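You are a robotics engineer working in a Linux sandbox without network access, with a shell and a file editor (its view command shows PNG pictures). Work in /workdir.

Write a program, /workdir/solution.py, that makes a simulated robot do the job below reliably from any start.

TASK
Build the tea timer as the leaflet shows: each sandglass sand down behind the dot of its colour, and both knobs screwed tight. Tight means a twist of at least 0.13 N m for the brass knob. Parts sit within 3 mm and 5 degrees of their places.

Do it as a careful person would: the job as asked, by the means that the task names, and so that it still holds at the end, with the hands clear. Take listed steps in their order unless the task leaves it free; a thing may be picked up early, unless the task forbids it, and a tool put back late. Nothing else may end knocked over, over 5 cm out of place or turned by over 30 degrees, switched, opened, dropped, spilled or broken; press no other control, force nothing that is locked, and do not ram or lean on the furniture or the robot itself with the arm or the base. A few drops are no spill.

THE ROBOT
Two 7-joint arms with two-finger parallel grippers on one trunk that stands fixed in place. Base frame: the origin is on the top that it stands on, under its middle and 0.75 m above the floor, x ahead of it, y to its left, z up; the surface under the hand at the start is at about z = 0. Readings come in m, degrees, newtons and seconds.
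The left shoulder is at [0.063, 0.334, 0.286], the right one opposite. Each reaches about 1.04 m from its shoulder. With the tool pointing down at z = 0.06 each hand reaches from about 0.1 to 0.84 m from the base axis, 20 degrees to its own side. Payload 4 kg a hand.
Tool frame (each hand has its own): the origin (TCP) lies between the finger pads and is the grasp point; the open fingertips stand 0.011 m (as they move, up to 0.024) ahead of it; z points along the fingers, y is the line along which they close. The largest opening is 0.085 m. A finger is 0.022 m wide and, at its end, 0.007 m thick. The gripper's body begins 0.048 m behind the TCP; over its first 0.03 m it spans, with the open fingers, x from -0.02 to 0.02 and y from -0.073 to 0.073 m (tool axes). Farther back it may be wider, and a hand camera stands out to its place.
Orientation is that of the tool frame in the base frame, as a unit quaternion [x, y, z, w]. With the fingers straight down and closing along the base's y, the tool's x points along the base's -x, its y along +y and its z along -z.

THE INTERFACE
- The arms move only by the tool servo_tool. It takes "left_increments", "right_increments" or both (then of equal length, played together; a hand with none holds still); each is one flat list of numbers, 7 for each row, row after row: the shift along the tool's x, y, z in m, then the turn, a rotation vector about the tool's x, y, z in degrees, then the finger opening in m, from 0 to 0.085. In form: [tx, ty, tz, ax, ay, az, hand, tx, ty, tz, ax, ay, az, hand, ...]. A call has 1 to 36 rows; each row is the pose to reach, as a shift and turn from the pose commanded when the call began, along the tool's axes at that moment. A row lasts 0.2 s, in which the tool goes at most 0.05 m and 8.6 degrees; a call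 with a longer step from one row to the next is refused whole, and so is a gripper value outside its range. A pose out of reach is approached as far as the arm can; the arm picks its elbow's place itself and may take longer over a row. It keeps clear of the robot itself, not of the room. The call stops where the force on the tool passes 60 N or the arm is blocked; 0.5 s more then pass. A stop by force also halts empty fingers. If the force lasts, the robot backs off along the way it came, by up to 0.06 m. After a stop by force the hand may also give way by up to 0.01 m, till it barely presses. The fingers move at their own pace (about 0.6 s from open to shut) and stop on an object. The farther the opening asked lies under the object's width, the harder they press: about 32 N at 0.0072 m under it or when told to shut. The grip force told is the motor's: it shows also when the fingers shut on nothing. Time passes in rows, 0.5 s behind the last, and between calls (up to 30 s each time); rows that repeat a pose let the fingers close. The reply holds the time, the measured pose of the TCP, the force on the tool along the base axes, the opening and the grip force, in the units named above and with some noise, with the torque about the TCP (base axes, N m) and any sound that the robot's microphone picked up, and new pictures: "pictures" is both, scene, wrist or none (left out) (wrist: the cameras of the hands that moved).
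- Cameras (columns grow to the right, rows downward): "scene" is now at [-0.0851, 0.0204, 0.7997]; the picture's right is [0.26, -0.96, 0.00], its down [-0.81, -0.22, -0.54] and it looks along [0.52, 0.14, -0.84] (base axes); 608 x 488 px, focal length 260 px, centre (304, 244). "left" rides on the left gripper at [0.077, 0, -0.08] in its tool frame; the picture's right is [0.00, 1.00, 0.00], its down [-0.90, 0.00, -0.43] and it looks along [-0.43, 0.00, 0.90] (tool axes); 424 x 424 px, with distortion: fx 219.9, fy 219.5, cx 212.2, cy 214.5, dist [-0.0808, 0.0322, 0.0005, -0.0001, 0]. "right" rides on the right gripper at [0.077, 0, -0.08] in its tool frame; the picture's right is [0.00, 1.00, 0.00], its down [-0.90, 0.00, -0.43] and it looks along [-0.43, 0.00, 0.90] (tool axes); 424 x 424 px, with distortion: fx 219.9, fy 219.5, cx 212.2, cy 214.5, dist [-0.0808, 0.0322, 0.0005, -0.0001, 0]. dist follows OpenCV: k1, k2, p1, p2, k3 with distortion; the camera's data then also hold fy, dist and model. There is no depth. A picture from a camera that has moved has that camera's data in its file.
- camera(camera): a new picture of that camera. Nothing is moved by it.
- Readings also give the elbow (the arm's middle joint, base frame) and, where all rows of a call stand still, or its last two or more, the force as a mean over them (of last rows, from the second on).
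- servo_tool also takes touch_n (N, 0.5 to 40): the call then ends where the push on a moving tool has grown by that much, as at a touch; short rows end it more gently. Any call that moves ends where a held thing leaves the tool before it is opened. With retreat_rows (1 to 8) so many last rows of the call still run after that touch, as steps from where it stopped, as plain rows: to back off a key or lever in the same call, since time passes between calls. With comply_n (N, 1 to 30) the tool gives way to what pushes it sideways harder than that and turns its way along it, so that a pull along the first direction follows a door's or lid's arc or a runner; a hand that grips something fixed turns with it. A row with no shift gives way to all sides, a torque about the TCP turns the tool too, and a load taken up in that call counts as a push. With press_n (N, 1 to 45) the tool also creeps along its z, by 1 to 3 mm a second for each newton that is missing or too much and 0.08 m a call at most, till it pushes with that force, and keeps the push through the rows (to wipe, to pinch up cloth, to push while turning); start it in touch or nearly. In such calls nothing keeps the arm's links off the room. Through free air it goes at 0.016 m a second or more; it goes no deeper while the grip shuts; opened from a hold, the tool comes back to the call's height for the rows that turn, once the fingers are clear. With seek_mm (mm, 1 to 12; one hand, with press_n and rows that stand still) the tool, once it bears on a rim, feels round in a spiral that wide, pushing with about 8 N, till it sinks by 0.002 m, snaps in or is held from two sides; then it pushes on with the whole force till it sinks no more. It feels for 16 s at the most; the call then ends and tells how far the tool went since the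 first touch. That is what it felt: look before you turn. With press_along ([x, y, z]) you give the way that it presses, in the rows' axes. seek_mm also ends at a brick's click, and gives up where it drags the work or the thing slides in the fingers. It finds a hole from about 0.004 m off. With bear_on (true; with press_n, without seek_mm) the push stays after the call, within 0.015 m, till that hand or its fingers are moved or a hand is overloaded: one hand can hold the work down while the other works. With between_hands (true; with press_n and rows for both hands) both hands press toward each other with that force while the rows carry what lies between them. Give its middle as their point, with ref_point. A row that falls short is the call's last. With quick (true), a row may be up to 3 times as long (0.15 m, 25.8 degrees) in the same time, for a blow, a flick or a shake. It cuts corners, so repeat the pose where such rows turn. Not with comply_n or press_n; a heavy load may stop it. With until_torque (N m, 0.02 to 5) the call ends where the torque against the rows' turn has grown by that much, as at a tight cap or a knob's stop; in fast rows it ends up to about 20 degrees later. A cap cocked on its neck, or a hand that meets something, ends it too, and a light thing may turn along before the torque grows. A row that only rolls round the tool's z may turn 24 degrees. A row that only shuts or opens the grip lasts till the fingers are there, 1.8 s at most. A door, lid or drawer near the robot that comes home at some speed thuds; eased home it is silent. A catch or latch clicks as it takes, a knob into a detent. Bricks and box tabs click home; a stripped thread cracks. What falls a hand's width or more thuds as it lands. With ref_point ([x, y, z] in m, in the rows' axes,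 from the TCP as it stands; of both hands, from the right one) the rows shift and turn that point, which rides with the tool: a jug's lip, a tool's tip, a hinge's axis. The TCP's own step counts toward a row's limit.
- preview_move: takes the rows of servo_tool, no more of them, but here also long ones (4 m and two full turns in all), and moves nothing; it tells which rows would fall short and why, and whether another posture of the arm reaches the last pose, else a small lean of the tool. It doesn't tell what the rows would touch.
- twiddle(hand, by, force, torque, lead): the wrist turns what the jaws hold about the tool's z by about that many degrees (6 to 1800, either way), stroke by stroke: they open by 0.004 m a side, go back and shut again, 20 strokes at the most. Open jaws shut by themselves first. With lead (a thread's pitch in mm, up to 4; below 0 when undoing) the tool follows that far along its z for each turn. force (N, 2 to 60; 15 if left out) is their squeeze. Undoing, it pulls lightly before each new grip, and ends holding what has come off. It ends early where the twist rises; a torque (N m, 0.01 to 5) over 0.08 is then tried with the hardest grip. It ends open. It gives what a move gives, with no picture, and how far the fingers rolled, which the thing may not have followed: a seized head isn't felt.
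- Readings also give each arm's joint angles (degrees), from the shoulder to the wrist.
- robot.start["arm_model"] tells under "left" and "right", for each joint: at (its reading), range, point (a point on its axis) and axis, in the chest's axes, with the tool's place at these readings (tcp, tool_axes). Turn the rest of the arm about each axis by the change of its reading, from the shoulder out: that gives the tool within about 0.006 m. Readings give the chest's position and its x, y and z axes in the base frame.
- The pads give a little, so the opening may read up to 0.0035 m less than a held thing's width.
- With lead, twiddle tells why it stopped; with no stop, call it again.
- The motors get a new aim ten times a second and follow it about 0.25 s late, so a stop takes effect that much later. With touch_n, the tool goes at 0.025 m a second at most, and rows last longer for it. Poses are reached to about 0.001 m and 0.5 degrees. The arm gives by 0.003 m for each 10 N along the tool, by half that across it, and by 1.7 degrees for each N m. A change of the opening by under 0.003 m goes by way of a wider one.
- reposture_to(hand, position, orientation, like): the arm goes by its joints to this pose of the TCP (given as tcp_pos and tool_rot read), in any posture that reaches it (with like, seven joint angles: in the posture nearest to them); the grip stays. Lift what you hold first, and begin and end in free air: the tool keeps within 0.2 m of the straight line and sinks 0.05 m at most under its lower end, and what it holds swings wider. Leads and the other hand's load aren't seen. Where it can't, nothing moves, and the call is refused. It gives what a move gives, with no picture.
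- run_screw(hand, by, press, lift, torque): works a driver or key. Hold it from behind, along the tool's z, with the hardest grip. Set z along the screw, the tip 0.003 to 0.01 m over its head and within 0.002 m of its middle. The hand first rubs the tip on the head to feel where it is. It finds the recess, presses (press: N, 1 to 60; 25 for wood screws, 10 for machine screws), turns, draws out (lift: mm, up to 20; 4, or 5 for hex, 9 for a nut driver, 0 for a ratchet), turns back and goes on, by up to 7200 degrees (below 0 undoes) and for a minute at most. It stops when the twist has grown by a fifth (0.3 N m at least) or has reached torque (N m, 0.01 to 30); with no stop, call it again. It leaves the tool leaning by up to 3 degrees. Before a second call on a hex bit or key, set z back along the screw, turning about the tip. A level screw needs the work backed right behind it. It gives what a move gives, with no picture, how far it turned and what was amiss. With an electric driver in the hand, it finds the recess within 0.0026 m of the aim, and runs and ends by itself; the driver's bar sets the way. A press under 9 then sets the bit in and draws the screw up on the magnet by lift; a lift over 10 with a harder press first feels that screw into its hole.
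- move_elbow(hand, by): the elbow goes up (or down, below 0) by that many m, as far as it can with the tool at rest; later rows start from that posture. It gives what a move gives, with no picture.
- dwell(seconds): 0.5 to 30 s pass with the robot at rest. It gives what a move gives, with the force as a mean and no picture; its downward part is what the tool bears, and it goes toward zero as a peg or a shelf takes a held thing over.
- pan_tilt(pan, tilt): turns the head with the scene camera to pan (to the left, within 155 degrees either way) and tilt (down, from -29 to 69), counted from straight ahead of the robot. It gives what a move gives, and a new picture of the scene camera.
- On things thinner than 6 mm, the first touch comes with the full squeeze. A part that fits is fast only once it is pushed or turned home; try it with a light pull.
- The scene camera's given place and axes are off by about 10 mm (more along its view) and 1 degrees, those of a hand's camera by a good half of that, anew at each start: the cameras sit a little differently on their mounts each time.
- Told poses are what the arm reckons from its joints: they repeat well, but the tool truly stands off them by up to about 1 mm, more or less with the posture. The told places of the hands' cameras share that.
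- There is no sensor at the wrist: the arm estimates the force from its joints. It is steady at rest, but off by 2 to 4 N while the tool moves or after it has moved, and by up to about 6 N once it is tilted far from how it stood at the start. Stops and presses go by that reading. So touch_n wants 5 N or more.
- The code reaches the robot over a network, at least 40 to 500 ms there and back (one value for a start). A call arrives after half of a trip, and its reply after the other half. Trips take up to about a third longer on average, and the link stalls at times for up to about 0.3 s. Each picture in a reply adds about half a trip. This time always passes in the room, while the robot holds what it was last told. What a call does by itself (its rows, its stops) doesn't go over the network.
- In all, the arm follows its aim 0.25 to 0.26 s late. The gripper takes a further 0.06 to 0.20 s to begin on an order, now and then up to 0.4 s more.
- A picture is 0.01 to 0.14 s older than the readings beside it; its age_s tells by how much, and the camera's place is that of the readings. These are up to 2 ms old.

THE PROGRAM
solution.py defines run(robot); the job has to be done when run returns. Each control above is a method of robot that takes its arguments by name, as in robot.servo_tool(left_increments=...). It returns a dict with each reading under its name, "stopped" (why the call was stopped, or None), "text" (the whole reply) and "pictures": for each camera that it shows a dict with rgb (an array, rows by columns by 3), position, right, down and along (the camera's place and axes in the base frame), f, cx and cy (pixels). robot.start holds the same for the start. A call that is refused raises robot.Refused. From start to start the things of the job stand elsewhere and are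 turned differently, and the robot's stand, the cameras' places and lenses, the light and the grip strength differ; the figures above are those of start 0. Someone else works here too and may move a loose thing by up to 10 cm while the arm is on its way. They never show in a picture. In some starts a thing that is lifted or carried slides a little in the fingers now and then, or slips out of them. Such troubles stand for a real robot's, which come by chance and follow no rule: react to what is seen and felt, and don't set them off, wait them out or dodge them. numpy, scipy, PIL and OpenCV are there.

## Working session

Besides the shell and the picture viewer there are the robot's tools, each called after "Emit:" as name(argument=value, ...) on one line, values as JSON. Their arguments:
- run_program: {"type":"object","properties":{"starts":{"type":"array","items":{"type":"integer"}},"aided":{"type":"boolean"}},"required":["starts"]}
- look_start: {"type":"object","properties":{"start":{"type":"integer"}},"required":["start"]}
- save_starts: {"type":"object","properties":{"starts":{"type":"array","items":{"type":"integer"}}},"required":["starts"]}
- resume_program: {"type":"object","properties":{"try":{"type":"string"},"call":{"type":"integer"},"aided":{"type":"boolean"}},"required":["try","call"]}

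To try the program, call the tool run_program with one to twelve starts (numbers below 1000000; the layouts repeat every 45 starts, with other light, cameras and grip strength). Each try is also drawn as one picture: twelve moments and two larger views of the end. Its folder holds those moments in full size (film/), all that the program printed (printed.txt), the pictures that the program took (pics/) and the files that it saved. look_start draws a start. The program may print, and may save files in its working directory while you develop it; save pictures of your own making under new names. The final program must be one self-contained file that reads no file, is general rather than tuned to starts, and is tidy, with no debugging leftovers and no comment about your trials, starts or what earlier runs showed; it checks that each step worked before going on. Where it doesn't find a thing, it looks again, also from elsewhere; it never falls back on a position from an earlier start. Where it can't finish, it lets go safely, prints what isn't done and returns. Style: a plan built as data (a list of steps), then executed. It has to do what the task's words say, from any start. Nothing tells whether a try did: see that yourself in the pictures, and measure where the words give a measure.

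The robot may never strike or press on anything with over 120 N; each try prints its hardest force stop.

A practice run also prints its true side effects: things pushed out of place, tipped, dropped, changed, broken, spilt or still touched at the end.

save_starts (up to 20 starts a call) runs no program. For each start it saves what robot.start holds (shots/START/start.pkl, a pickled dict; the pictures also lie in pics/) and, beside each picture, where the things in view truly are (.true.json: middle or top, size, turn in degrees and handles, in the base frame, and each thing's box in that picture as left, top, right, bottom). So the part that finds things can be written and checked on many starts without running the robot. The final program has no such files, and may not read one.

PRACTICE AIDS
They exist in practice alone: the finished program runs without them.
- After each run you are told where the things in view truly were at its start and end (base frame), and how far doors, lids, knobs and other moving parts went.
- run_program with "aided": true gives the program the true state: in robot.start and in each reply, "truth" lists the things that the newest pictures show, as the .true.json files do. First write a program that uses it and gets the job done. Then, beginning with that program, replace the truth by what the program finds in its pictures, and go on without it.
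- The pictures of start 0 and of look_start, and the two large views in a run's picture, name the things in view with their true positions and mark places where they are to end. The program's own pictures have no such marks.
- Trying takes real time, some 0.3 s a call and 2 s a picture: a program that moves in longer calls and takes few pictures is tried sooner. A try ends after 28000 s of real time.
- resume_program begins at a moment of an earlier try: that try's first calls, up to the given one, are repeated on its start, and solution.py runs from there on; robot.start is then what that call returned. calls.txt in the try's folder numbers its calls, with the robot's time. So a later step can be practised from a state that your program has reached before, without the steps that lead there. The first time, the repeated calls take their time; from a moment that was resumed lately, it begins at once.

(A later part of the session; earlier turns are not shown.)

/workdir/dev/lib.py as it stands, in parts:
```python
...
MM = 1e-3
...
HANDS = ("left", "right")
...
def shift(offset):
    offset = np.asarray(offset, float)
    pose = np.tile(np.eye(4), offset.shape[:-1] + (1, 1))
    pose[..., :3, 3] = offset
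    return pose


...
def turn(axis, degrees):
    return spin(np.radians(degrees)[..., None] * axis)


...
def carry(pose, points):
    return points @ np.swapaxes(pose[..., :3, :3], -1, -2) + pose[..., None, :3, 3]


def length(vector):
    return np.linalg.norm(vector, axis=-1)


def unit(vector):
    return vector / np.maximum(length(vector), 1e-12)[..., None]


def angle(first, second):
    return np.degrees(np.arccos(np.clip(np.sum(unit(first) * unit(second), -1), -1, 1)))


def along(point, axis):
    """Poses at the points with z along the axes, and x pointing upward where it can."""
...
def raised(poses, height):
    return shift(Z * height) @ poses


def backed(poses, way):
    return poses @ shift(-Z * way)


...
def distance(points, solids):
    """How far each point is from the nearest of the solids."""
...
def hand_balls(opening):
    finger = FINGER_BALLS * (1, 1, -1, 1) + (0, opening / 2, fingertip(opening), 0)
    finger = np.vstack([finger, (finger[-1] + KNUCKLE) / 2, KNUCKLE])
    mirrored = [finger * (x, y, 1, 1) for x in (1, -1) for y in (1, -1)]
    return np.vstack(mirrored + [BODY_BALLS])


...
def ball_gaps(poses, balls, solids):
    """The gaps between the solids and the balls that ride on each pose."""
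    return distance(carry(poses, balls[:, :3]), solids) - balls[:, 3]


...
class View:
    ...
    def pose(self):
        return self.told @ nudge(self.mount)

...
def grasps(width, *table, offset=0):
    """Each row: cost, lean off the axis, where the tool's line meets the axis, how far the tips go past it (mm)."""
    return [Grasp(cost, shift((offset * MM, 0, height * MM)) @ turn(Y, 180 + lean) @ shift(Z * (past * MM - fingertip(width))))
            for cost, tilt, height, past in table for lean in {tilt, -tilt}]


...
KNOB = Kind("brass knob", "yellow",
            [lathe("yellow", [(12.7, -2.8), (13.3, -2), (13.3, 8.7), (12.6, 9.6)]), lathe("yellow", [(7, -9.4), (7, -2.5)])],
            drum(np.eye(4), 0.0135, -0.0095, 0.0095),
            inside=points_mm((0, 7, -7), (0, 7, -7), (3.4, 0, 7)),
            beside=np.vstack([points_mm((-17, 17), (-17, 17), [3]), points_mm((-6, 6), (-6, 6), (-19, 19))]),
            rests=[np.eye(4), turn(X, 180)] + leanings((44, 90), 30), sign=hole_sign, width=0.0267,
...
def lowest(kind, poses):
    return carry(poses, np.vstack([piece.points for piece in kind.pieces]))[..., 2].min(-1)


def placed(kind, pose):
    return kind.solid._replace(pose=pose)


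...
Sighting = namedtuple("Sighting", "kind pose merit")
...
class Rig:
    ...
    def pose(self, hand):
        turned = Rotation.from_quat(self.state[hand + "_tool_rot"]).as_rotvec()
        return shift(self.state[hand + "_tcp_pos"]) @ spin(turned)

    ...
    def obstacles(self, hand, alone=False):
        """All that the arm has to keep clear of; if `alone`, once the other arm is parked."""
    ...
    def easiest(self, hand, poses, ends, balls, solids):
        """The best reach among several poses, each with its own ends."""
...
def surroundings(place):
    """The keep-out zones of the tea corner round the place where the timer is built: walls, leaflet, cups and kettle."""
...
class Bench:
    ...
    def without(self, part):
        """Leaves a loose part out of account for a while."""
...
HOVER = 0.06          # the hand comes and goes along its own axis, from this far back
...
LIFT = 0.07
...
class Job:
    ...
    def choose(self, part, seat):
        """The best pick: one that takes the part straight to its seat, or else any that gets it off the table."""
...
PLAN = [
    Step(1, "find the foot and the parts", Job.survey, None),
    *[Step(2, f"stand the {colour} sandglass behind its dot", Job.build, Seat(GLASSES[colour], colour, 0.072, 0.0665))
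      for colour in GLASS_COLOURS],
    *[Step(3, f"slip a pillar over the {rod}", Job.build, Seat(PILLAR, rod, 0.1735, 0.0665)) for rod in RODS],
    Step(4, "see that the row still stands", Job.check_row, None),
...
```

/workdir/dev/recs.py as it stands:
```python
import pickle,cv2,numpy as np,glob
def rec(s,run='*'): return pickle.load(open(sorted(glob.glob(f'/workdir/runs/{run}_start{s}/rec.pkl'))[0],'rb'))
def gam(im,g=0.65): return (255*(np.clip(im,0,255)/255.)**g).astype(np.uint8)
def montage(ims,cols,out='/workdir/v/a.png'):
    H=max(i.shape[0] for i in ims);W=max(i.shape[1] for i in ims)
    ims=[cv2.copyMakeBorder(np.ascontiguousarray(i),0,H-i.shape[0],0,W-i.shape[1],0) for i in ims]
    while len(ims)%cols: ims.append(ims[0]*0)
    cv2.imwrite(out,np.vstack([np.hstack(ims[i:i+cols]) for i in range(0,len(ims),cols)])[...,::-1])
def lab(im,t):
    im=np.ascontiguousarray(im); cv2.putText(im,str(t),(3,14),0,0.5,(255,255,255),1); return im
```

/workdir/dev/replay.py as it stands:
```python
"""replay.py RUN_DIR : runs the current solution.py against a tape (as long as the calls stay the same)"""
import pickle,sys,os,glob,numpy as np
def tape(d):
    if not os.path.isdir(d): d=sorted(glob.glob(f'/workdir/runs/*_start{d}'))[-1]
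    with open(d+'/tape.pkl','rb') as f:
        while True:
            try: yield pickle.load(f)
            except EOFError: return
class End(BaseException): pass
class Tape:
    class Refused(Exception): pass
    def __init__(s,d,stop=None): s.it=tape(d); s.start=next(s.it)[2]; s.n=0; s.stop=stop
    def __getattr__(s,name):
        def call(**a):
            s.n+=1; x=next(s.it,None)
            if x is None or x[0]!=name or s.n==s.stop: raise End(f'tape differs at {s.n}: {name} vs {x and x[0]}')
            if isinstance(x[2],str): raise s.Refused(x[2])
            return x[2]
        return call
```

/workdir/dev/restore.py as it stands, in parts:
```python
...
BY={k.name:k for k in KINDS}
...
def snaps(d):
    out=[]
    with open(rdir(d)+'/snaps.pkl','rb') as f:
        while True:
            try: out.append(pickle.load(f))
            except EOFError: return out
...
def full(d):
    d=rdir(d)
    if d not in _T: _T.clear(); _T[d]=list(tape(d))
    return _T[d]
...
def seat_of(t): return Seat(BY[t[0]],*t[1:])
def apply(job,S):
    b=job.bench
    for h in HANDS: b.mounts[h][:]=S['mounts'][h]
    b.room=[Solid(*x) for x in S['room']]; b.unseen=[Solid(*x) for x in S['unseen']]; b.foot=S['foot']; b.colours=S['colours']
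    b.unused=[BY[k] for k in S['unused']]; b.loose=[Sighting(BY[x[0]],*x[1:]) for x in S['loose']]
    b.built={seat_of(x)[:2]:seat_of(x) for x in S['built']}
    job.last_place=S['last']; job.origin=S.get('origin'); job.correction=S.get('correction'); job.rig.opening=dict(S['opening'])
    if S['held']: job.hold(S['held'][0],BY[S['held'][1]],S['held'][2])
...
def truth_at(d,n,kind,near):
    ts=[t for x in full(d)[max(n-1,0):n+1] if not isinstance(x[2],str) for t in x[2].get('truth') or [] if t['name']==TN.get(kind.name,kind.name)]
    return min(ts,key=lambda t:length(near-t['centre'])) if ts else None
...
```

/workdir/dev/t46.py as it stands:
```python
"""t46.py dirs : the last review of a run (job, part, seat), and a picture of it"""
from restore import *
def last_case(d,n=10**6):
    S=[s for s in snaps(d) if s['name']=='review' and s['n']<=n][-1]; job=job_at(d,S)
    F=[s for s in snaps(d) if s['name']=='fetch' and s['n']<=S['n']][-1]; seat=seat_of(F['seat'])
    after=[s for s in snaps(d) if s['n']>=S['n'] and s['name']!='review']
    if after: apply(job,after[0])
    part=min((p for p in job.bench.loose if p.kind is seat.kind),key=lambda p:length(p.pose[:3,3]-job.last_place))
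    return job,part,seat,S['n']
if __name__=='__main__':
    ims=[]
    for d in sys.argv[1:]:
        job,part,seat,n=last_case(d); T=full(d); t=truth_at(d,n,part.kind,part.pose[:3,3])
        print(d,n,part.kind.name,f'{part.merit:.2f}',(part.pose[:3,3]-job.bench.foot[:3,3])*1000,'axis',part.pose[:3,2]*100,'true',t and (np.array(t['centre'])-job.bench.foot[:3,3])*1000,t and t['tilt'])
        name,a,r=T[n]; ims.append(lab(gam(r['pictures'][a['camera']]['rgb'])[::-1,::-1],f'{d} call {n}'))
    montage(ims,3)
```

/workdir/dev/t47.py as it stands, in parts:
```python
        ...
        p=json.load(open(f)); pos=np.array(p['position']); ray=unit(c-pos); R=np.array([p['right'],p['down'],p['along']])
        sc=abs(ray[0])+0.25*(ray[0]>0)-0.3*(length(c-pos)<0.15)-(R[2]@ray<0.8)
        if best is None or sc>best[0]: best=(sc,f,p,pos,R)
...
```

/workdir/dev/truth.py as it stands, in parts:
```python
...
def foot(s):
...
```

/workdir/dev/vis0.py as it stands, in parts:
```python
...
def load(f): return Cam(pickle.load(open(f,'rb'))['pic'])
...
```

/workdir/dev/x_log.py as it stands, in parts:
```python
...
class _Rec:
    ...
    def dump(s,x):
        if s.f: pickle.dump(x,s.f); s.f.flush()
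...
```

View /workdir/v/a.png

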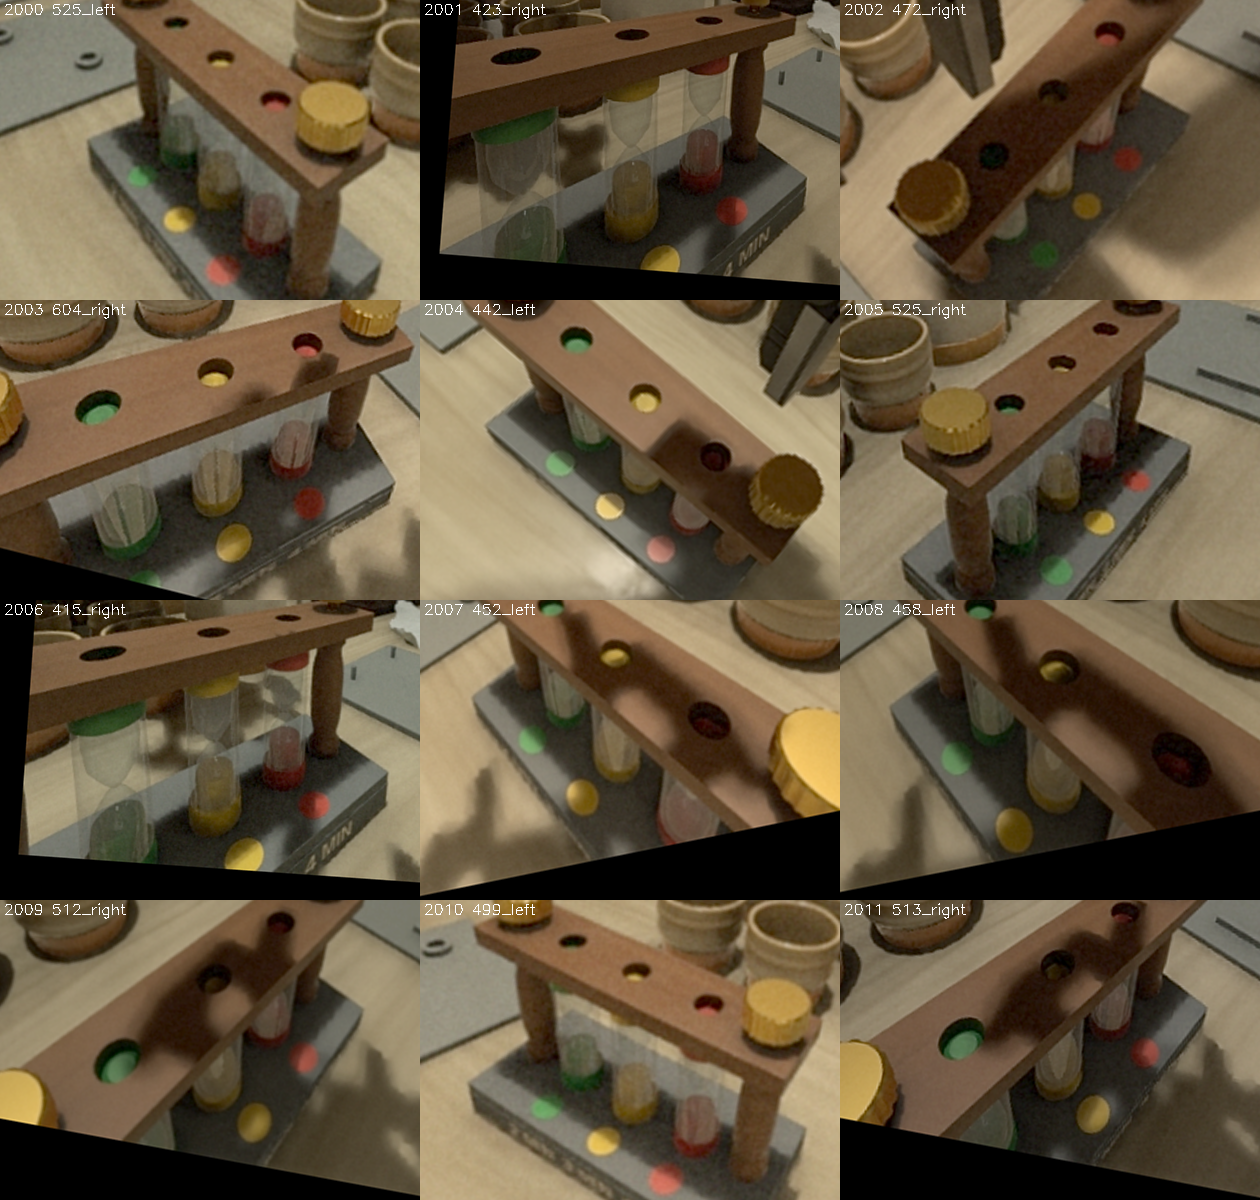

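```bash
cd /workdir/dev && sed -i 's/\[-14:\]/[-int(os.environ.get("LAST",60)):]/; s/sc=abs(ray\[0\])+0.25\*(ray\[0\]>0)/sc=abs(ray[0])+0.1*(ray[0]>0)+0.8*(ray[2]>-0.5)/' t47.py && python t47.py ../runs/018_start20* && cp ../v/a.png ../v/b.png; ls | tr '\n' ' '; python t46.py 1360 1386 1364 1382 1368; grep -v "TXT\|gauge\|lower\|PRESS" ../runs/017_start1368/log.txt | tail -42 | cut -c1-200
```

```text
base.py cache draw.py fake.py kin.py kinsim.py ks.sh lib.py m1.py m2.py m3.py m4.py pics.py recs.py replay.py restore.py show.py solution_018.py sub.py t1.py t10.py t11.py t12.py t13.py t14.py t2.py t20.py t21.py t22.py t23.py t24.py t25.py t26.py t3.py t30.py t31.py t32.py t33.py t34.py t35.py t36.py t36.sh t37.py t38.py t39.py t4.py t40.py t41.py t42.py t43.py t44.py t45.py t46.py t47.py t5.py t6.py t7.py t8.py t9.py truth.py tx.py vis0.py vt.py x_collect.py x_drop.py x_log.py 1360 473 pillar 0.74 [128.2 -99.    8.4] axis [-23.8  97.1   1.1] true [128.  -98.8   9.2] 90
1386 234 yellow sandglass 0.80 [134.1 -39.9  11.2] axis [ 18.5 -98.3  -0.2] true [134.5 -39.2  12.1] 90
1364 651 brass knob 0.95 [-208.   -44.4    8.5] axis [  -0.     0.1 -100. ] true [-208.2  -44.1   10.4] 180
1382 435 top plate 0.70 [ 70.9 -44.9  16.7] axis [ 54.5 -14.9  82.5] true [ 72.  -44.9  17.2] 37
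1368 497 pillar 0.68 [ -68.4 -189.5    4.9] axis [  8.5 -99.6  -0.4] true [ 52.3 -60.4  42. ] 0
[347 t766] seated pil True 0.57 [ 0.2  0.1 -0.1] err[0.6 1.1 0.5] tilt 1/0 foot [295.5  51. ] 0.1 s0.60
[358 t794] review 3 pillar 0.54 err[-107.3 -125.5  -35.3] tilt 78/0
[366 t814] review 3 pillar 0.54 err[-111.5 -121.3  -31.5] tilt 76/0
[366 t814] RAISE choose no hand can take the pillar as it lies
[376 t839] seated gre True 0.85 [-0.9  0.4 -1.3] err[ 0.8  0.9 -0.7] tilt 0/0 foot [295.7  50.6] -0.1 s0.82
[376 t839] seated yel True 0.73 [ 1.4  0.3 -1. ] err[ 0.8 -0.2 -0.4] tilt 1/0 foot [295.6  50.5] 0.1 s0.88
[376 t839] seated red True 0.88 [-0.6 -0.3 -1.2] err[ 1.   0.3 -0.6] tilt 0/0 foot [295.6  50.6] 0.2 s0.82
[376 t839] seated pil True 0.69 [-0.3  0.6  0.1] err[0.  1.1 0.7] tilt 0/0 foot [295.6  50.6] 0.1 s0.82
[385 t864] review 3 pillar 0.61 err[-123.7 -161.7  -33.9] tilt 81/0
[393 t883] review 3 pillar 0.50 err[-126.6 -148.6  -30.7] tilt 74/0
[393 t883] RAISE choose no hand can take the pillar as it lies
[403 t910] seated gre True 0.84 [-1.   0.5 -1.2] err[ 1.   1.3 -0.6] tilt 0/0 foot [295.9  50.8] -0.2 s0.75
[403 t910] seated yel True 0.63 [ 0.4  1.5 -0.9] err[-0.   1.3 -0.3] tilt 2/0 foot [295.6  50.8] -0.2 s0.85
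[403 t910] seated red True 0.9 [-1.1 -0.2 -1.4] err[ 0.8  0.6 -0.8] tilt 0/0 foot [296.   50.8] 0.1 s0.75
[403 t910] seated pil True 0.74 [ 0.1  0.9 -0.1] err[1.  1.7 0.4] tilt 0/0 foot [295.8  50.8] -0.1 s0.77
[412 t934] review 3 pillar 0.53 err[-123.3 -149.1  -29.3] tilt 78/0
[412 t934] RAISE choose no hand can take the pillar as it lies
[422 t962] seated gre True 0.88 [-0.7  0.6 -1. ] err[ 1.   1.3 -0.4] tilt 1/0 foot [295.6  50.8] -0.3 s0.82
[422 t962] seated yel True 0.71 [ 1.5  1.4 -0.8] err[ 0.9  1.2 -0.3] tilt 1/0 foot [295.5  50.8] -0.1 s0.88
[422 t962] seated red True 0.86 [-1.   0.2 -1. ] err[ 0.4  0.9 -0.5] tilt 1/0 foot [295.6  50.8] -0.1 s0.82
[422 t962] seated pil True 0.74 [ 0.3  0.9 -0.2] err[0.8 1.6 0.4] tilt 0/0 foot [295.5  50.8] -0.1 s0.83
[433 t989] review 3 pillar 0.62 err[-120.5 -176.2  -33.5] tilt 90/0
[433 t989] RAISE choose no hand can take the pillar as it lies
[445 t1020] seated gre True 0.86 [-1.2 -0.1 -1. ] err[ 0.8  0.5 -0.4] tilt 1/0 foot [295.8  50.6] -0.3 s0.78
[445 t1020] seated yel True 0.75 [ 0.1  0.4 -0.8] err[-0.4 -0.1 -0.3] tilt 1/0 foot [295.7  50.6] -0.1 s0.85
[445 t1020] seated red True 0.84 [-1.1 -0.8 -0.9] err[ 0.6 -0.1 -0.3] tilt 1/0 foot [295.9  50.7] -0.0 s0.79
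[445 t1020] seated pil True 0.7 [-0.2  0.3  0.1] err[0.6 0.9 0.7] tilt 0/0 foot [295.7  50.6] -0.1 s0.80
[455 t1048] review 3 pillar 0.65 err[-117.7 -179.9  -38.5] tilt 92/0
[455 t1048] RAISE choose no hand can take the pillar as it lies
[465 t1075] seated gre True 0.87 [-1.2  0.3 -1.6] err[ 0.7  0.7 -1.1] tilt 1/0 foot [295.9  50.4] -0.2 s0.79
[465 t1075] seated yel True 0.72 [ 1.3  0.  -1.3] err[ 0.9 -0.6 -0.8] tilt 2/0 foot [295.7  50.4] 0.0 s0.86
[465 t1075] seated red True 0.82 [-0.9 -0.5 -1.3] err[ 0.8 -0.  -0.8] tilt 0/0 foot [295.8  50.5] 0.1 s0.81
[465 t1075] seated pil True 0.66 [-0.2  0.8 -0.2] err[0.4 1.2 0.4] tilt 1/0 foot [295.7  50.4] 0.0 s0.80
[474 t1102] review 3 pillar 0.46 err[-130.7 -108.1  -36.5] tilt 85/0
[482 t1124] review 3 pillar 0.53 err[-103.2 -210.7  -33.3] tilt 78/0
[490 t1142] review 3 pillar 0.73 err[-130.7 -118.8  -30.4] tilt 86/0
[497 t1161] review 3 pillar 0.68 err[-120.6 -129.   -37. ] tilt 90/0
[497 t1161] RAISE choose no hand can take the pillar as it lies
[506 t1182] seated gre True 0.89 [-1.   0.5 -1. ] err[ 1.   1.2 -0.5] tilt 0/0 foot [296.   50.7] -0.2 s0.77
[506 t1182] seated yel True 0.69 [ 1.5  0.6 -1.1] err[ 1.1  0.4 -0.6] tilt 1/0 foot [295.7  50.8] 0.1 s0.84
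[506 t1182] seated red True 0.84 [-0.7  0.2 -1.1] err[ 1.2  1.  -0.6] tilt 0/0 foot [295.9  50.8] 0.2 s0.78
[506 t1182] seated pil True 0.77 [ 0.2  0.8 -0.3] err[0.8 1.6 0.3] tilt 0/0 foot [295.8  50.8] 0.1 s0.79
```

View /workdir/v/b.png

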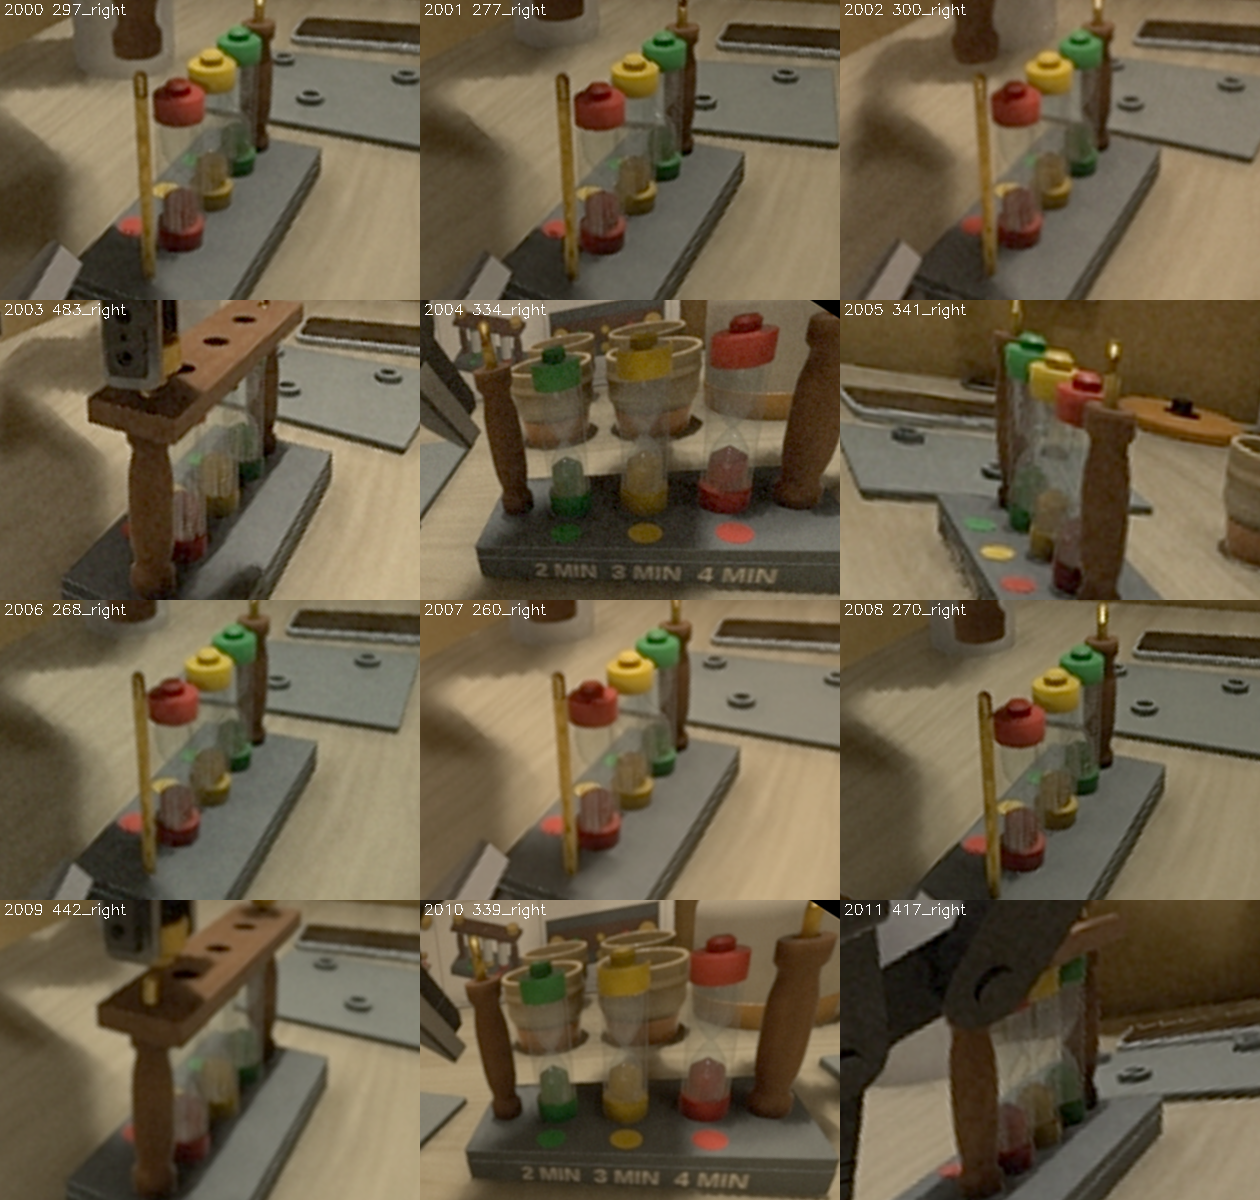

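```bash
cd /workdir/dev && sed -n 40,70p restore.py | cut -c1-220; cat > t48.py <<'E'
"""t48.py : all sightings of logged runs: merit, error, overlap with table / other parts"""
from restore import *
rows=[]
for d in sorted(glob.glob('/workdir/runs/01[5-7]_start*')):
    seen=set(); SS=snaps(d)
    for S in SS:
        L=[Sighting(BY[x[0]],*x[1:]) for x in S['loose']]
        for p in L:
            key=p.pose.tobytes()
            if key in seen or not p.merit: continue
            seen.add(key); t=truth_at(d,S['n'],p.kind,p.pose[:3,3])
            err=length(p.pose[:3,3]-t['centre'])*1000 if t else -1
            pts=carry(p.pose,np.vstack([q.points for q in p.kind.pieces]))
            others=[placed(*q[:2]) for q in L if q is not p]
            rows.append((d.split('start')[-1],S['n'],p.kind.name,p.merit,err,pts[:,2].min()*1000,distance(pts,others).min()*1000 if others else 99,angle(p.pose[:3,2],Z)))
pickle.dump(rows,open('cache/sightings.pkl','wb'))
real=[r for r in rows if 0<=r[4]<6]; fake=[r for r in rows if not 0<=r[4]<6]
print(len(real),'real; pct 0,1,5,50 merit',np.percentile([r[3]*100 for r in real],[0,1,5,50]),'low',np.percentile([r[5] for r in real],[0,1,5,50]),'gap',np.percentile([r[6] for r in real],[0,1,5,50]))
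f=lambda r:print('%s %d %s m%.2f err%.0f low%.1f gap%.1f tilt%.0f'%r)
print('real but odd'); [f(r) for r in real if r[3]<0.62 or r[5]<-2.5 or r[6]<-1]
print('off'); [f(r) for r in fake]
E
python t48.py 2>&1 | tail -90
```

```text
    if S['held']: job.hold(S['held'][0],BY[S['held'][1]],S['held'][2])
def job_at(d,S):
    T=full(d); job=Job(Play(T,S['n']),PLAN); apply(job,S)
    job.rig.state=next(x[2] for x in T[S['n']::-1] if not isinstance(x[2],str) and x[0]!='camera')
    return job
def restore(d,name,n=0):
    S=next(s for s in snaps(d) if s['name']==name and s['n']>=n)
    return job_at(d,S),(seat_of(S['seat']) if S['seat'] else None)
def truth_at(d,n,kind,near):
    ts=[t for x in full(d)[max(n-1,0):n+1] if not isinstance(x[2],str) for t in x[2].get('truth') or [] if t['name']==TN.get(kind.name,kind.name)]
    return min(ts,key=lambda t:length(near-t['centre'])) if ts else None
def overlay(v,pieces,pose,size=50,sc=4,solids=(),at=None,span=2):
    c=v.project((pose[:3,3] if at is None else at)[None])[0].round().astype(int); o=c-size
    M=np.array([[sc,0,-o[0]*sc+sc/2-.5],[0,sc,-o[1]*sc+sc/2-.5]]); im=gam(cv2.warpAffine(v.rgb,M,(int(2*size*sc),int(2*size*sc)),flags=cv2.INTER_CUBIC),0.55)
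    for pts,n,col in outline(v,pieces,pose,solids):
        px=v.project(carry(pose,pts)); e,w=find_edges(v,px,n,col,span)
        for p,q,k in zip(px,e,w):
            cv2.circle(im,tuple((M@np.r_[p,1]).round().astype(int)),1,(0,255,255) if k>0.3 and length(p-q)<1.2 else (255,0,255),-1)
    return im[::-1,::-1]
1155 real; pct 0,1,5,50 merit [59.2 66.6 72.9 87.9] low [-2.2 -1.7 -0.8  7.4] gap [-0.6  5.3 18.9 40.6]
real but odd
453 46 red sandglass m0.61 err5 low5.8 gap53.4 tilt91
483 358 brass knob m0.59 err3 low5.7 gap46.0 tilt0
935 359 brass knob m0.61 err2 low8.9 gap54.3 tilt0
1356 369 pillar m0.59 err1 low-0.0 gap119.1 tilt90
1393 446 brass knob m0.61 err1 low7.6 gap40.0 tilt88
off
1363 202 red sandglass m0.53 err7 low0.5 gap195.6 tilt99
1368 312 pillar m0.55 err138 low-15.9 gap0.5 tilt98
1368 367 pillar m0.54 err168 low-9.1 gap-5.3 tilt76
1368 394 pillar m0.50 err198 low-9.8 gap-5.2 tilt74
1368 413 pillar m0.53 err196 low-5.7 gap-5.5 tilt78
1368 434 pillar m0.62 err216 low-1.4 gap-3.1 tilt90
1368 456 pillar m0.65 err218 low-7.6 gap0.7 tilt92
1368 498 pillar m0.68 err181 low-4.8 gap0.8 tilt90
1382 49 top plate m0.48 err667 low14.9 gap123.0 tilt10
```

```bash
cd /workdir && grep MOVED runs/01[4-7]*/log.txt | grep -v "k!=held\|tea bag" | sed 's/runs.//; s/.log.txt//' | grep -v "^017.*\(knob\|pillar\|sandglass\|walnut\)" | cut -c1-130; cat src/10_geometry.py | sed -n 55,106p; grep -n "def hand_balls" -A28 src/20_arm.py
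```

```text
014_start256:[370 t711] MOVED brass knob 90 [0.39, -0.229, 0.018] 0
014_start385:[95 t202] MOVED yellow sandglass 30 [0.275, 0.114, 0.02] 90
015_start474:[362 t740] MOVED brass knob 28 [0.318, -0.003, 0.01] 0
015_start481:[318 t658] MOVED brass knob 54 [0.386, -0.108, 0.014] 90
015_start483:[334 t737] MOVED brass knob 66 [0.318, -0.211, 0.018] 0
015_start487:[162 t324] MOVED red sandglass 136 [0.255, 0.074, 0.012] 90
016_start900:[415 t927] MOVED brass knob 28 [0.274, -0.121, 0.018] 0
016_start915:[238 t529] MOVED brass knob 41 [0.318, -0.233, 0.018] 0
016_start917:[238 t489] MOVED turned pillar 22 [0.293, -0.257, 0.05] 0
016_start935:[326 t765] MOVED brass knob 79 [0.233, -0.209, 0.02] 44
016_start935:[409 t958] MOVED green sandglass 14 [0.283, 0.083, 0.066] 0
016_start935:[409 t958] MOVED yellow sandglass 10 [0.288, 0.044, 0.066] 0
016_start935:[409 t958] MOVED turned pillar 16 [0.28, 0.115, 0.066] 0
016_start935:[409 t958] MOVED walnut top plate 9 [0.288, 0.043, 0.114] 0
016_start935:[409 t958] MOVED slate timer foot 10 [0.288, 0.043, 0.065] 0
    return pose


def raised(poses, height):
    return shift(Z * height) @ poses


def backed(poses, way):
    return poses @ shift(-Z * way)


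def between(start, end, count):
    """Even steps from one pose to another, the first left out."""
    step = np.linalg.inv(start) @ end
    six = np.r_[step[:3, 3], rotation_vector(step)]
    return start @ nudge(np.arange(1, count + 1)[:, None] / count * six)


# A box of half sizes `half`, widened by `radius` round its z and by `pad` all over.
Solid = namedtuple("Solid", "pose half radius pad", defaults=(0.0, 0.0))


def box(low, high, frame=np.eye(4)):
    low, high = np.array(low), np.array(high)
    return Solid(frame @ shift((low + high) / 2), (high - low) / 2)


def drum(frame, radius, low, high):
    return Solid(frame @ shift(Z * (low + high) / 2), Z * (high - low) / 2, radius)


def capsule(start, end, radius):
    start, end = np.array(start), np.array(end)
    return Solid(along((start + end) / 2, end - start), Z * length(end - start) / 2, 0.0, radius)


def distance(points, solids):
    """How far each point is from the nearest of the solids."""
    flat = points.reshape(-1, 3).T.astype(np.float32)
    nearest = np.full(flat.shape[1], 9.0, np.float32)
    for solid in solids:
        pose = solid.pose.astype(np.float32)
        x, y, z = np.abs(pose[:3, :3].T @ (flat - pose[:3, 3:])) - np.float32(solid.half)[:, None]
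        flank = _outside(x, y) - np.float32(solid.radius)
        np.minimum(nearest, _outside(flank, z) - np.float32(solid.pad), out=nearest)
    return nearest.reshape(points.shape[:-1])


def _outside(a, b):
    return np.sqrt(np.maximum(a, 0) ** 2 + np.maximum(b, 0) ** 2) + np.minimum(np.maximum(a, b), 0)


23:def hand_balls(opening):
24-    finger = FINGER_BALLS * (1, 1, -1, 1) + (0, opening / 2, fingertip(opening), 0)
25-    finger = np.vstack([finger, (finger[-1] + KNUCKLE) / 2, KNUCKLE])
26-    mirrored = [finger * (x, y, 1, 1) for x in (1, -1) for y in (1, -1)]
27-    return np.vstack(mirrored + [BODY_BALLS])
28-
29-
30-def link_centres(shoulder, elbow, wrist):
31-    """The centres of the balls that cover the upper arm and the forearm."""
32-    upper = [shoulder + (elbow - shoulder) * share for share in (0.4, 0.6, 0.8, 1)]
33-    return np.stack(upper + [elbow + (wrist - elbow) * share for share in (0.25, 0.5, 0.75, 1)], -2)
34-
35-
36-def ball_gaps(poses, balls, solids):
37-    """The gaps between the solids and the balls that ride on each pose."""
38-    return distance(carry(poses, balls[:, :3]), solids) - balls[:, 3]
39-
40-
41-def crowding(gaps, radii):
42-    """A cost for narrow gaps, endless at a touch. The bulkier a piece, the more room it wants."""
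43-    return np.where(gaps < 0, np.inf, 3 * np.maximum(1 - gaps / (0.004 + 0.5 * radii), 0) ** 2).max(-1)
44-
45-
46-class Arm:
47-    """Kinematics and bulk of one arm, from the robot's own model of it."""
48-
49-    def __init__(self, name, start):
50-        model = start["arm_model"][name]
51-        chest = shift(start["chest position"])
```

```bash
cd /workdir && sed -n 1,22p src/20_arm.py; sed -n 51,140p src/20_arm.py; cat dev/t43.py | head -30; cat dev/sub.py
```

```text
# ---------------------------------------------------------------- the arms

# Balls (mm) that cover a finger, mirrored in x: x, out from the pad, back from the tip, radius.
FINGER_BALLS = np.array([
    (11, 0, 0, 0), (11, 7, 0, 0), (11, 13.5, 7, 0), (7.5, 3.5, 3.5, 3.5), (2, 3.5, 3.5, 3.5),
    (5, 7, 13, 7), (5, 7, 24, 7), (5, 8, 35, 8), (8, 13, 45, 12), (7, 21, 52, 12)]) * MM
# Balls (mm) that cover the gripper's body and its camera: x, y, z in the tool frame, radius.
BODY_BALLS = np.array([
    (0, 0, -68, 20), (0, 22, -68, 20), (0, -22, -68, 20), (0, 0, -105, 43), (0, 0, -135, 44),
    (0, 0, -170, 47), (0, 0, -215, 50), (0, 0, -260, 52), (-42, 0, -108, 28), (55, 0, -110, 26),
    (82, 0, -103, 31), (60, 22, -162, 33), (60, -22, -162, 33)]) * MM
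KNUCKLE = np.array([7, 57, -78, 15]) * MM
LINK_RADII = np.array([65, 65, 70, 80, 65, 60, 60, 70]) * MM
JOINT_MARGIN = 11.0
SWIVELS = np.arange(-90, 91, 15)


def fingertip(opening):
    """How far the fingertips stand ahead of the TCP: the fingers swing on links."""
    return np.sqrt(0.05715 ** 2 - (opening / 2 - 0.0049) ** 2) - 0.032


        chest = shift(start["chest position"])
        chest[:3, :3] = np.array(start["chest axes"]).T
        self.at = np.array(model["at"])
        self.low, self.high = np.array(model["range"]).T
        self.points = carry(chest, np.array(model["point"]))
        self.axes = unit(np.array(model["axis"]) @ chest[:3, :3].T)
        self.twists = np.zeros((7, 4, 4))
        self.twists[:, :3, :3] = np.cross(np.eye(3), self.axes[:, None])
        self.twists[:, :3, 3] = np.cross(self.points, self.axes)
        tool = Rotation.from_matrix(np.array(model["tool_axes"]).T).as_rotvec()
        self.tool = chest @ shift(model["tcp"]) @ spin(tool)
        points, axes, tool = self.frames(np.zeros(7))
        self.signs = np.sign(axes.sum(1))
        self.shoulder = np.r_[points[0, :2], points[1, 2]]
        self.upper, self.fore, self.hand = np.diff([*points[1::2, 2], tool[2, 3]])

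    def frames(self, joints):
        """The joints' points and axes, and the tool's pose."""
        change = np.radians(joints - self.at)[..., None, None]
        steps = np.eye(4) + np.sin(change) * self.twists + (1 - np.cos(change)) * (self.twists @ self.twists)
        total, points, axes = np.eye(4), [], []
        for i in range(7):
            total = total @ steps[..., i, :, :]
            points.append(total[..., :3, :3] @ self.points[i] + total[..., :3, 3])
            axes.append(total[..., :3, :3] @ self.axes[i])
        return np.stack(points, -2), np.stack(axes, -2), total @ self.tool

    def postures(self, poses, solids):
        """Rough joint angles for each pose, for all swivels of the elbow, and how awkward they are."""
        poses = poses[..., None, :, :]
        reach = poses[..., :3, 3] - self.hand * poses[..., :3, 2] - self.shoulder
        span, line = length(reach)[..., None], unit(reach)
        up = unit(Z - line * line[..., 2:])
        swivel = np.radians(SWIVELS)[:, None]
        foot = (self.upper ** 2 - self.fore ** 2 + span ** 2) / (2 * span)
        rise = np.sqrt(np.maximum(self.upper ** 2 - foot ** 2, 0))
        elbow = foot * line + rise * (up * np.cos(swivel) + np.cross(line, up) * np.sin(swivel))
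        found = []
        for shoulder_side in (1, -1):
            frame, joints = np.eye(4), []
            for link, side in ((elbow, shoulder_side), (reach - elbow, 1), (poses[..., :3, 2], 1)):
                x, y, z = np.moveaxis((unit(link)[..., None, :] @ frame[..., :3, :3])[..., 0, :], -1, 0)
                joints += [np.degrees(np.arctan2(side * y, side * x)), side * np.degrees(np.arccos(z.clip(-1, 1)))]
                frame = frame @ turn(Z, joints[-2]) @ turn(Y, joints[-1])
            rest = np.swapaxes(frame[..., :3, :3], -1, -2) @ poses[..., :3, :3]
            joints.append(np.degrees(np.arctan2(-rest[..., 1, 0], -rest[..., 0, 0])))
            found.append(np.stack(joints, -1) * self.signs)
        joints = np.concatenate(found, -2)
        links = link_centres(self.shoulder, self.shoulder + elbow, self.shoulder + reach)
        awkward = (SWIVELS / 60) ** 2 + crowding(distance(links, solids) - LINK_RADII, LINK_RADII)
        return joints, np.tile(awkward, 2) + np.sum((joints[..., [2, 4]] / 150) ** 2, -1) + self.strain(joints)

    def strain(self, joints):
        """A cost that grows toward the joints' ends and a straight wrist, and is endless close to them."""
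        room = np.minimum(np.minimum(joints - self.low, self.high - joints).min(-1), joints[..., 5] - 5)
        return np.where(room > JOINT_MARGIN, np.maximum(1 - room / 35, 0) ** 2 * 3, np.inf)

    def follow(self, joints, poses, rounds=2):
        """The joint angles along a row of poses, moving the joints as little as the servo does."""
        track = []
        for pose in poses:
            for _ in range(rounds):
                points, axes, tool = self.frames(joints)
                jacobian = np.concatenate([np.cross(axes, tool[..., None, :3, 3] - points), axes], -1)
                error = np.concatenate([pose[:3, 3] - tool[..., :3, 3],
                                        rotation_vector(pose @ np.linalg.inv(tool))], -1)
                gram = np.swapaxes(jacobian, -1, -2) @ jacobian + 1e-5 * np.eye(6)
                joints = joints + np.degrees(jacobian @ np.linalg.solve(gram, error[..., None]))[..., 0]
            track.append(joints)
        return np.stack(track, -2)

    def gaps(self, joints, balls, solids):
        """The gaps that the balls of the links and of the hand keep from the solids and from the upper arm."""
        points, _, tool = self.frames(joints)
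        links = link_centres(*(points[..., i, :] for i in (1, 3, 5)))
        own = length(carry(tool, balls[:, :3])[..., None, :] - links[..., None, :4, :]) - balls[:, 3:] - LINK_RADII[:4]
        hand = np.minimum(own.min(-1), ball_gaps(tool, balls, solids))
        return np.concatenate([distance(links, solids) - LINK_RADII, hand], -1)

    def solids(self, joints, opening):
        """The arm as an obstacle to the other one."""
        points, _, tool = self.frames(joints)
        palm, camera, mount = carry(tool, np.array([(0, 0, -0.11), (0.07, 0, -0.11), (0.05, 0, -0.17)]))
        fingers = [box((-0.011, opening / 2, -0.025), (0.011, opening / 2 + 0.015, fingertip(opening)), tool @ turn(Z, side))
                   for side in (0, 180)]
        return [capsule(points[1], points[3], 0.075), capsule(points[3], points[5], 0.065),
                capsule(points[5], palm, 0.06), capsule(camera, mount, 0.05),
                box((-0.022, -0.075, -0.1), (0.022, 0.075, -0.025), tool), *fingers]


"""t43.py DIR n : what choose gives now at the snapshot of the fetch's review"""
from restore import *
d=sys.argv[1]; S=next(s for s in snaps(d) if s['name']=='pick' and s['n']>=int(sys.argv[2])); job=job_at(d,S)
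seat=PLAN[1].seat
part=next(p for p in job.bench.loose if p.kind is seat.kind)
with job.bench.without(part):
    for g in part.kind.grasps+part.kind.holds:
        for h in HANDS:
            p=job.way_up(h,part,g)
            if np.isfinite(p.cost): print(h,g.cost,(g.pose[:3,3]*1000).round(),round(np.degrees(np.arctan2(g.pose[0,2],-g.pose[2,2]))),'up',round(p.cost,1),p.opening,p.way.pose[:3,3]*1000)
p=job.choose(part,seat); print(p.hand,p.cost,p.direct,p.way.pose[:3,3]*1000)
def sub(p,*pairs):
    p='/workdir/'+p; s=open(p).read()
    for a,b in pairs:
        if isinstance(a,tuple):
            i=s.index(a[0]); j=s.index(a[1],i) if a[1] else len(s); s=s[:i]+b+s[j:]
        else:
            assert s.count(a)==1,(p,a,s.count(a)); s=s.replace(a,b)
    open(p,'w').write(s)
```

```bash
cd /workdir/dev && cat > t49.py <<'E'
"""t49.py seed count : share of dropped rests that no hand can take"""
from restore import *
import time
CASES={'glass':(1386,234),'pillar':(1360,473),'knob':(1364,651)}
def jobs():
    import t46
    if os.path.exists('cache/bases.pkl'): return pickle.load(open('cache/bases.pkl','rb'))
    out={}
    for k,(d,n) in CASES.items():
        S=[s for s in snaps(d) if s['name']=='review'][-1]; T=full(d)
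        st={a:b for a,b in T[0][2].items() if a!='truth'}
        state=next(x[2] for x in T[S['n']::-1] if not isinstance(x[2],str) and x[0]!='camera')
        F=[s for s in snaps(d) if s['name']=='fetch' and s['n']<=S['n']][-1]
        out[k]=(st,S,{a:b for a,b in state.items() if a not in('truth','pictures')},F['seat'])
    pickle.dump(out,open('cache/bases.pkl','wb')); return out
class R0:
    def __init__(s,st): s.start=st
def sample(B,i):
    rng=np.random.default_rng(i); k=['glass','pillar','knob'][i%3]; st,S,state,seat=B[k]
    job=Job(R0(st),PLAN); apply(job,S); job.rig.state=state; seat=seat_of(seat); b=job.bench; kind=seat.kind
    move=shift((rng.choice([0.245,0.295])-b.foot[0,3],rng.choice([-0.1,-0.05,0,0,0,0.05,0.1])-b.foot[1,3],0))
    b.foot=move@b.foot; b.room=surroundings(shift(b.foot[:3,3])); b.loose=[p._replace(pose=move@p.pose) for p in b.loose if p.kind is not kind]
    solids=b.solids()[1:]+job.rig.stand[:1]+job.rig.stand[-2:]; pts=np.vstack([q.points for q in kind.pieces])
    while True:
        rest=turn(Z,rng.uniform(0,360))@turn(Y,rng.choice([0,180,180,44,90]) if kind is KNOB else 90)
        pose=shift((b.foot[0,3]+rng.uniform(-0.2,0.16),b.foot[1,3]+rng.uniform(-0.3,0.3),-lowest(kind,rest)))@rest
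        if distance(carry(pose,pts),solids).min()>0: break
    if kind is not KNOB and rng.random()<0.6:
        way=unit(np.cross(Z,pose[:3,2]))*rng.choice([-1,1])*0.002
        for _ in range(int(rng.uniform(10,70))):
            if distance(carry(shift(way)@pose,pts),solids).min()<0 or pose[0,3]<0: break
            pose=shift(way)@pose
    part=Sighting(kind,pose,0.9); b.loose.append(part); return job,part,seat
if __name__=='__main__':
    B=jobs(); a,n=int(sys.argv[1]),int(sys.argv[2]); ids=[int(x) for x in sys.argv[3:]] or range(a,n); bad=[]; t=time.time()
    for i in ids:
        job,part,seat=sample(B,i)
        try: job.choose(part,seat)
        except NoWay: bad.append(i)
    print('bad',len(bad),'of',len(ids),'by kind',np.bincount(np.array(bad,int)%3,minlength=3),round(time.time()-t),'s:',*bad)
E
python -c "import t49; t49.jobs()"; (OMP_NUM_THREADS=1 python t49.py 0 150 & OMP_NUM_THREADS=1 python t49.py 150 300; wait)
```

```text
bad 29 of 150 by kind [11 13  5] 32 s: 152 163 171 178 183 184 193 205 209 214 216 228 229 232 235 236 241 249 259 261 264 271 279 282 284 285 289 290 294
bad 29 of 150 by kind [14 12  3] 32 s: 0 3 6 13 19 30 34 36 37 42 43 48 53 57 69 74 76 87 91 94 96 102 112 121 126 139 141 145 149
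```

```bash
cd /workdir/dev && cat > t50.py <<'E'
"""t50.py ids : map of sampled rests (red = listed)"""
from t49 import *
import cv2
B=jobs(); bad=set(map(int,sys.argv[1:])); s=1500; im=np.full((860,1100,3),255,np.uint8)
P=lambda p:(int(550-p[1]*s),int(460-p[0]*s))
job,_,_=sample(B,1); f=job.bench.foot[:3,3]*(1,1,0)
g=np.stack(np.meshgrid((460-np.arange(860))/s,(550-np.arange(1100))/s,[0.015],indexing='ij'),-1)[:,:,0]+f
im[distance(g,job.bench.solids()[1:])<0]=190
for i in range(300):
    job,part,seat=sample(B,i); c=part.pose[:3,3]-job.bench.foot[:3,3]; a=part.pose[:3,2]*(0.045 if part.kind is not KNOB else 0)
    col=(255,0,0) if i in bad else (150,220,150)
    cv2.line(im,P(c-a),P(c+a),col,3 if part.kind is not KNOB else 14)
    if i in bad: cv2.putText(im,str(i),P(c),0,0.4,(0,0,0))
from PIL import Image; Image.fromarray(im).save('/workdir/v/a.png')
E
python t50.py 152 163 171 178 183 184 193 205 209 214 216 228 229 232 235 236 241 249 259 261 264 271 279 282 284 285 289 290 294 0 3 6 13 19 30 34 36 37 42 43 48 53 57 69 74 76 87 91 94 96 102 112 121 126 139 141 145 149
```

```text
(no output)
```

View /workdir/v/a.png

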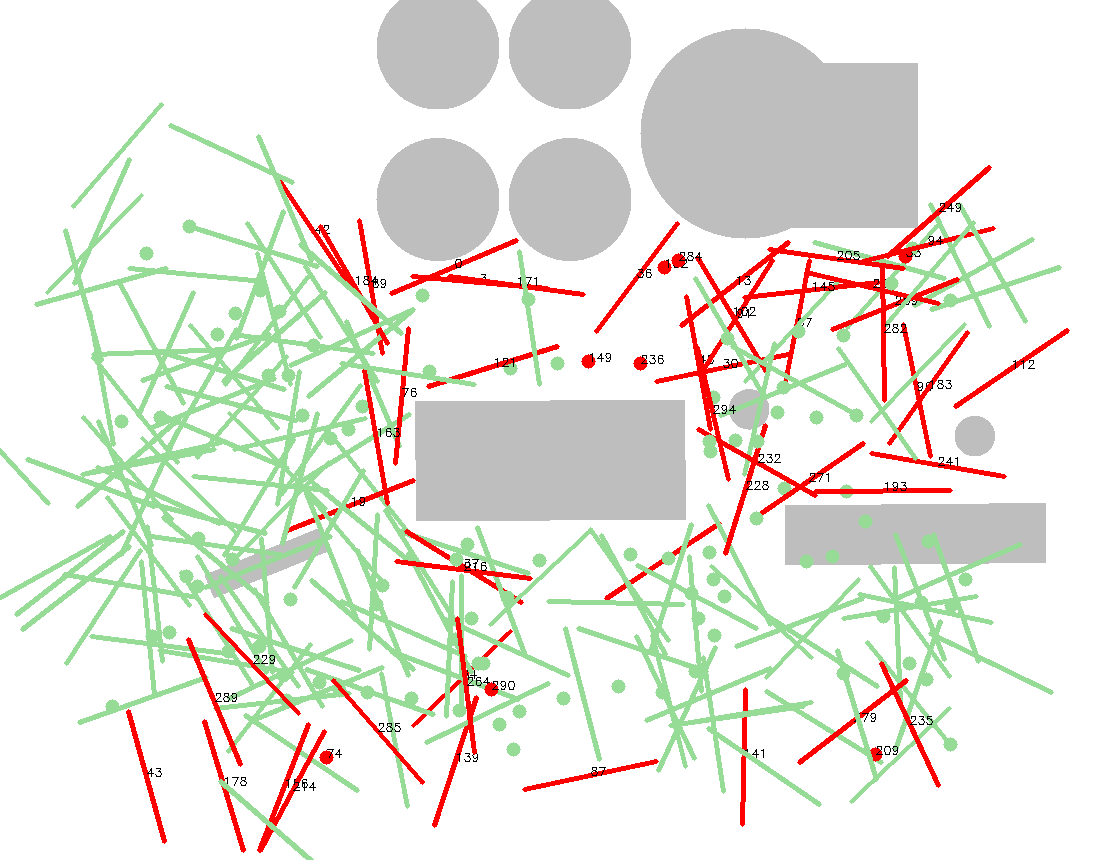

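```bash
cd /workdir/dev && cat > t51.py <<'E'
from t49 import *
import lib
BAD=[152,163,171,178,183,184,193,205,209,214,216,228,229,232,235,236,241,249,259,261,264,271,279,282,284,285,289,290,294,0,3,6,13,19,30,34,36,37,42,43,48,53,57,69,74,76,87,91,94,96,102,112,121,126,139,141,145,149]
B=jobs()
def takeable(job,part,heights,leans,rolls,limit,pasts,extra=(8,),lift=True):
    k=part.kind; b=job.bench; rig=job.rig
    with b.without(part):
        level=along(part.pose[None,:3,3],part.pose[None,:3,2]); every=(level[:,None]@turn(Z,range(0,360,5 if k is not KNOB else 15))).reshape(-1,4,4)
        G=np.array([g.pose for g in grasps(k.width,*[(0,l,h,p) for l in leans for h in heights for p in pasts])])
        tools=(every[:,None]@G).reshape(-1,4,4)
        tools=tools[(np.abs(tools[:,2,1])<np.sin(np.radians(rolls+1)))&(angle(tools[:,:3,2],-Z)<limit)]
        tools=tools[ball_gaps(tools,hand_balls(k.width),b.solids()).min(-1)>0]
        for hand in HANDS:
            for e in extra:
                if len(tools) and np.isfinite(rig.easiest(hand,tools,[backed(tools,HOVER),raised(tools,LIFT) if lift else backed(tools,LIFT)],hand_balls(k.width+e*MM),rig.obstacles(hand,alone=True)).cost): return True
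V={'ends':dict(leans=(90,72,108,55,125),rolls=0,limit=48,pasts=(4,)),
   'ends+tilt':dict(leans=(90,72,108,55,125,40,140,30,150),rolls=0,limit=65,pasts=(2,4)),
   'ends+roll15':dict(leans=(90,72,108,55,125),rolls=15,limit=48,pasts=(2,4)),
   'ends+tilt+roll25':dict(leans=(90,72,108,55,125,40,140),rolls=25,limit=65,pasts=(2,4)),
   'ends+tilt+roll25 back':dict(leans=(90,72,108,55,125,40,140),rolls=25,limit=65,pasts=(2,4),lift=False),
   'all narrow':dict(leans=(90,72,108,55,125,40,140),rolls=25,limit=65,pasts=(2,4),extra=(5,),lift=False)}
for name in list(V)[int(sys.argv[1])::2]:
    left=[]; t=time.time()
    for i in BAD:
        job,part,seat=sample(B,i); v=dict(V[name])
        if part.kind is KNOB: v.update(heights=(3.4,),leans=range(0,181,15))
        else: v.update(heights=(-36,-18,0,18,36))
        if not takeable(job,part,**v): left.append(i)
    print(name,len(left),round(time.time()-t),'s',*left,flush=True)
E
(OMP_NUM_THREADS=1 python t51.py 0 & OMP_NUM_THREADS=1 python t51.py 1; wait)
```

```text
ends 28 2 s 171 178 183 193 205 209 214 229 236 261 279 284 290 294 0 3 30 43 48 53 74 91 121 126 139 141 145 149
ends+tilt 25 3 s 171 178 183 193 205 209 214 229 236 261 284 290 294 0 3 43 48 53 74 91 121 126 139 145 149
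ends+roll15 19 5 s 171 178 193 205 209 214 236 279 284 290 3 43 48 53 74 126 139 145 149
ends+tilt+roll25 17 6 s 171 178 193 205 209 214 236 284 290 3 43 48 53 74 126 139 149
ends+tilt+roll25 back 16 6 s 171 178 193 205 209 214 236 290 3 43 48 53 74 126 139 149
all narrow 15 6 s 171 178 193 205 209 214 236 290 3 43 48 53 74 126 139
```

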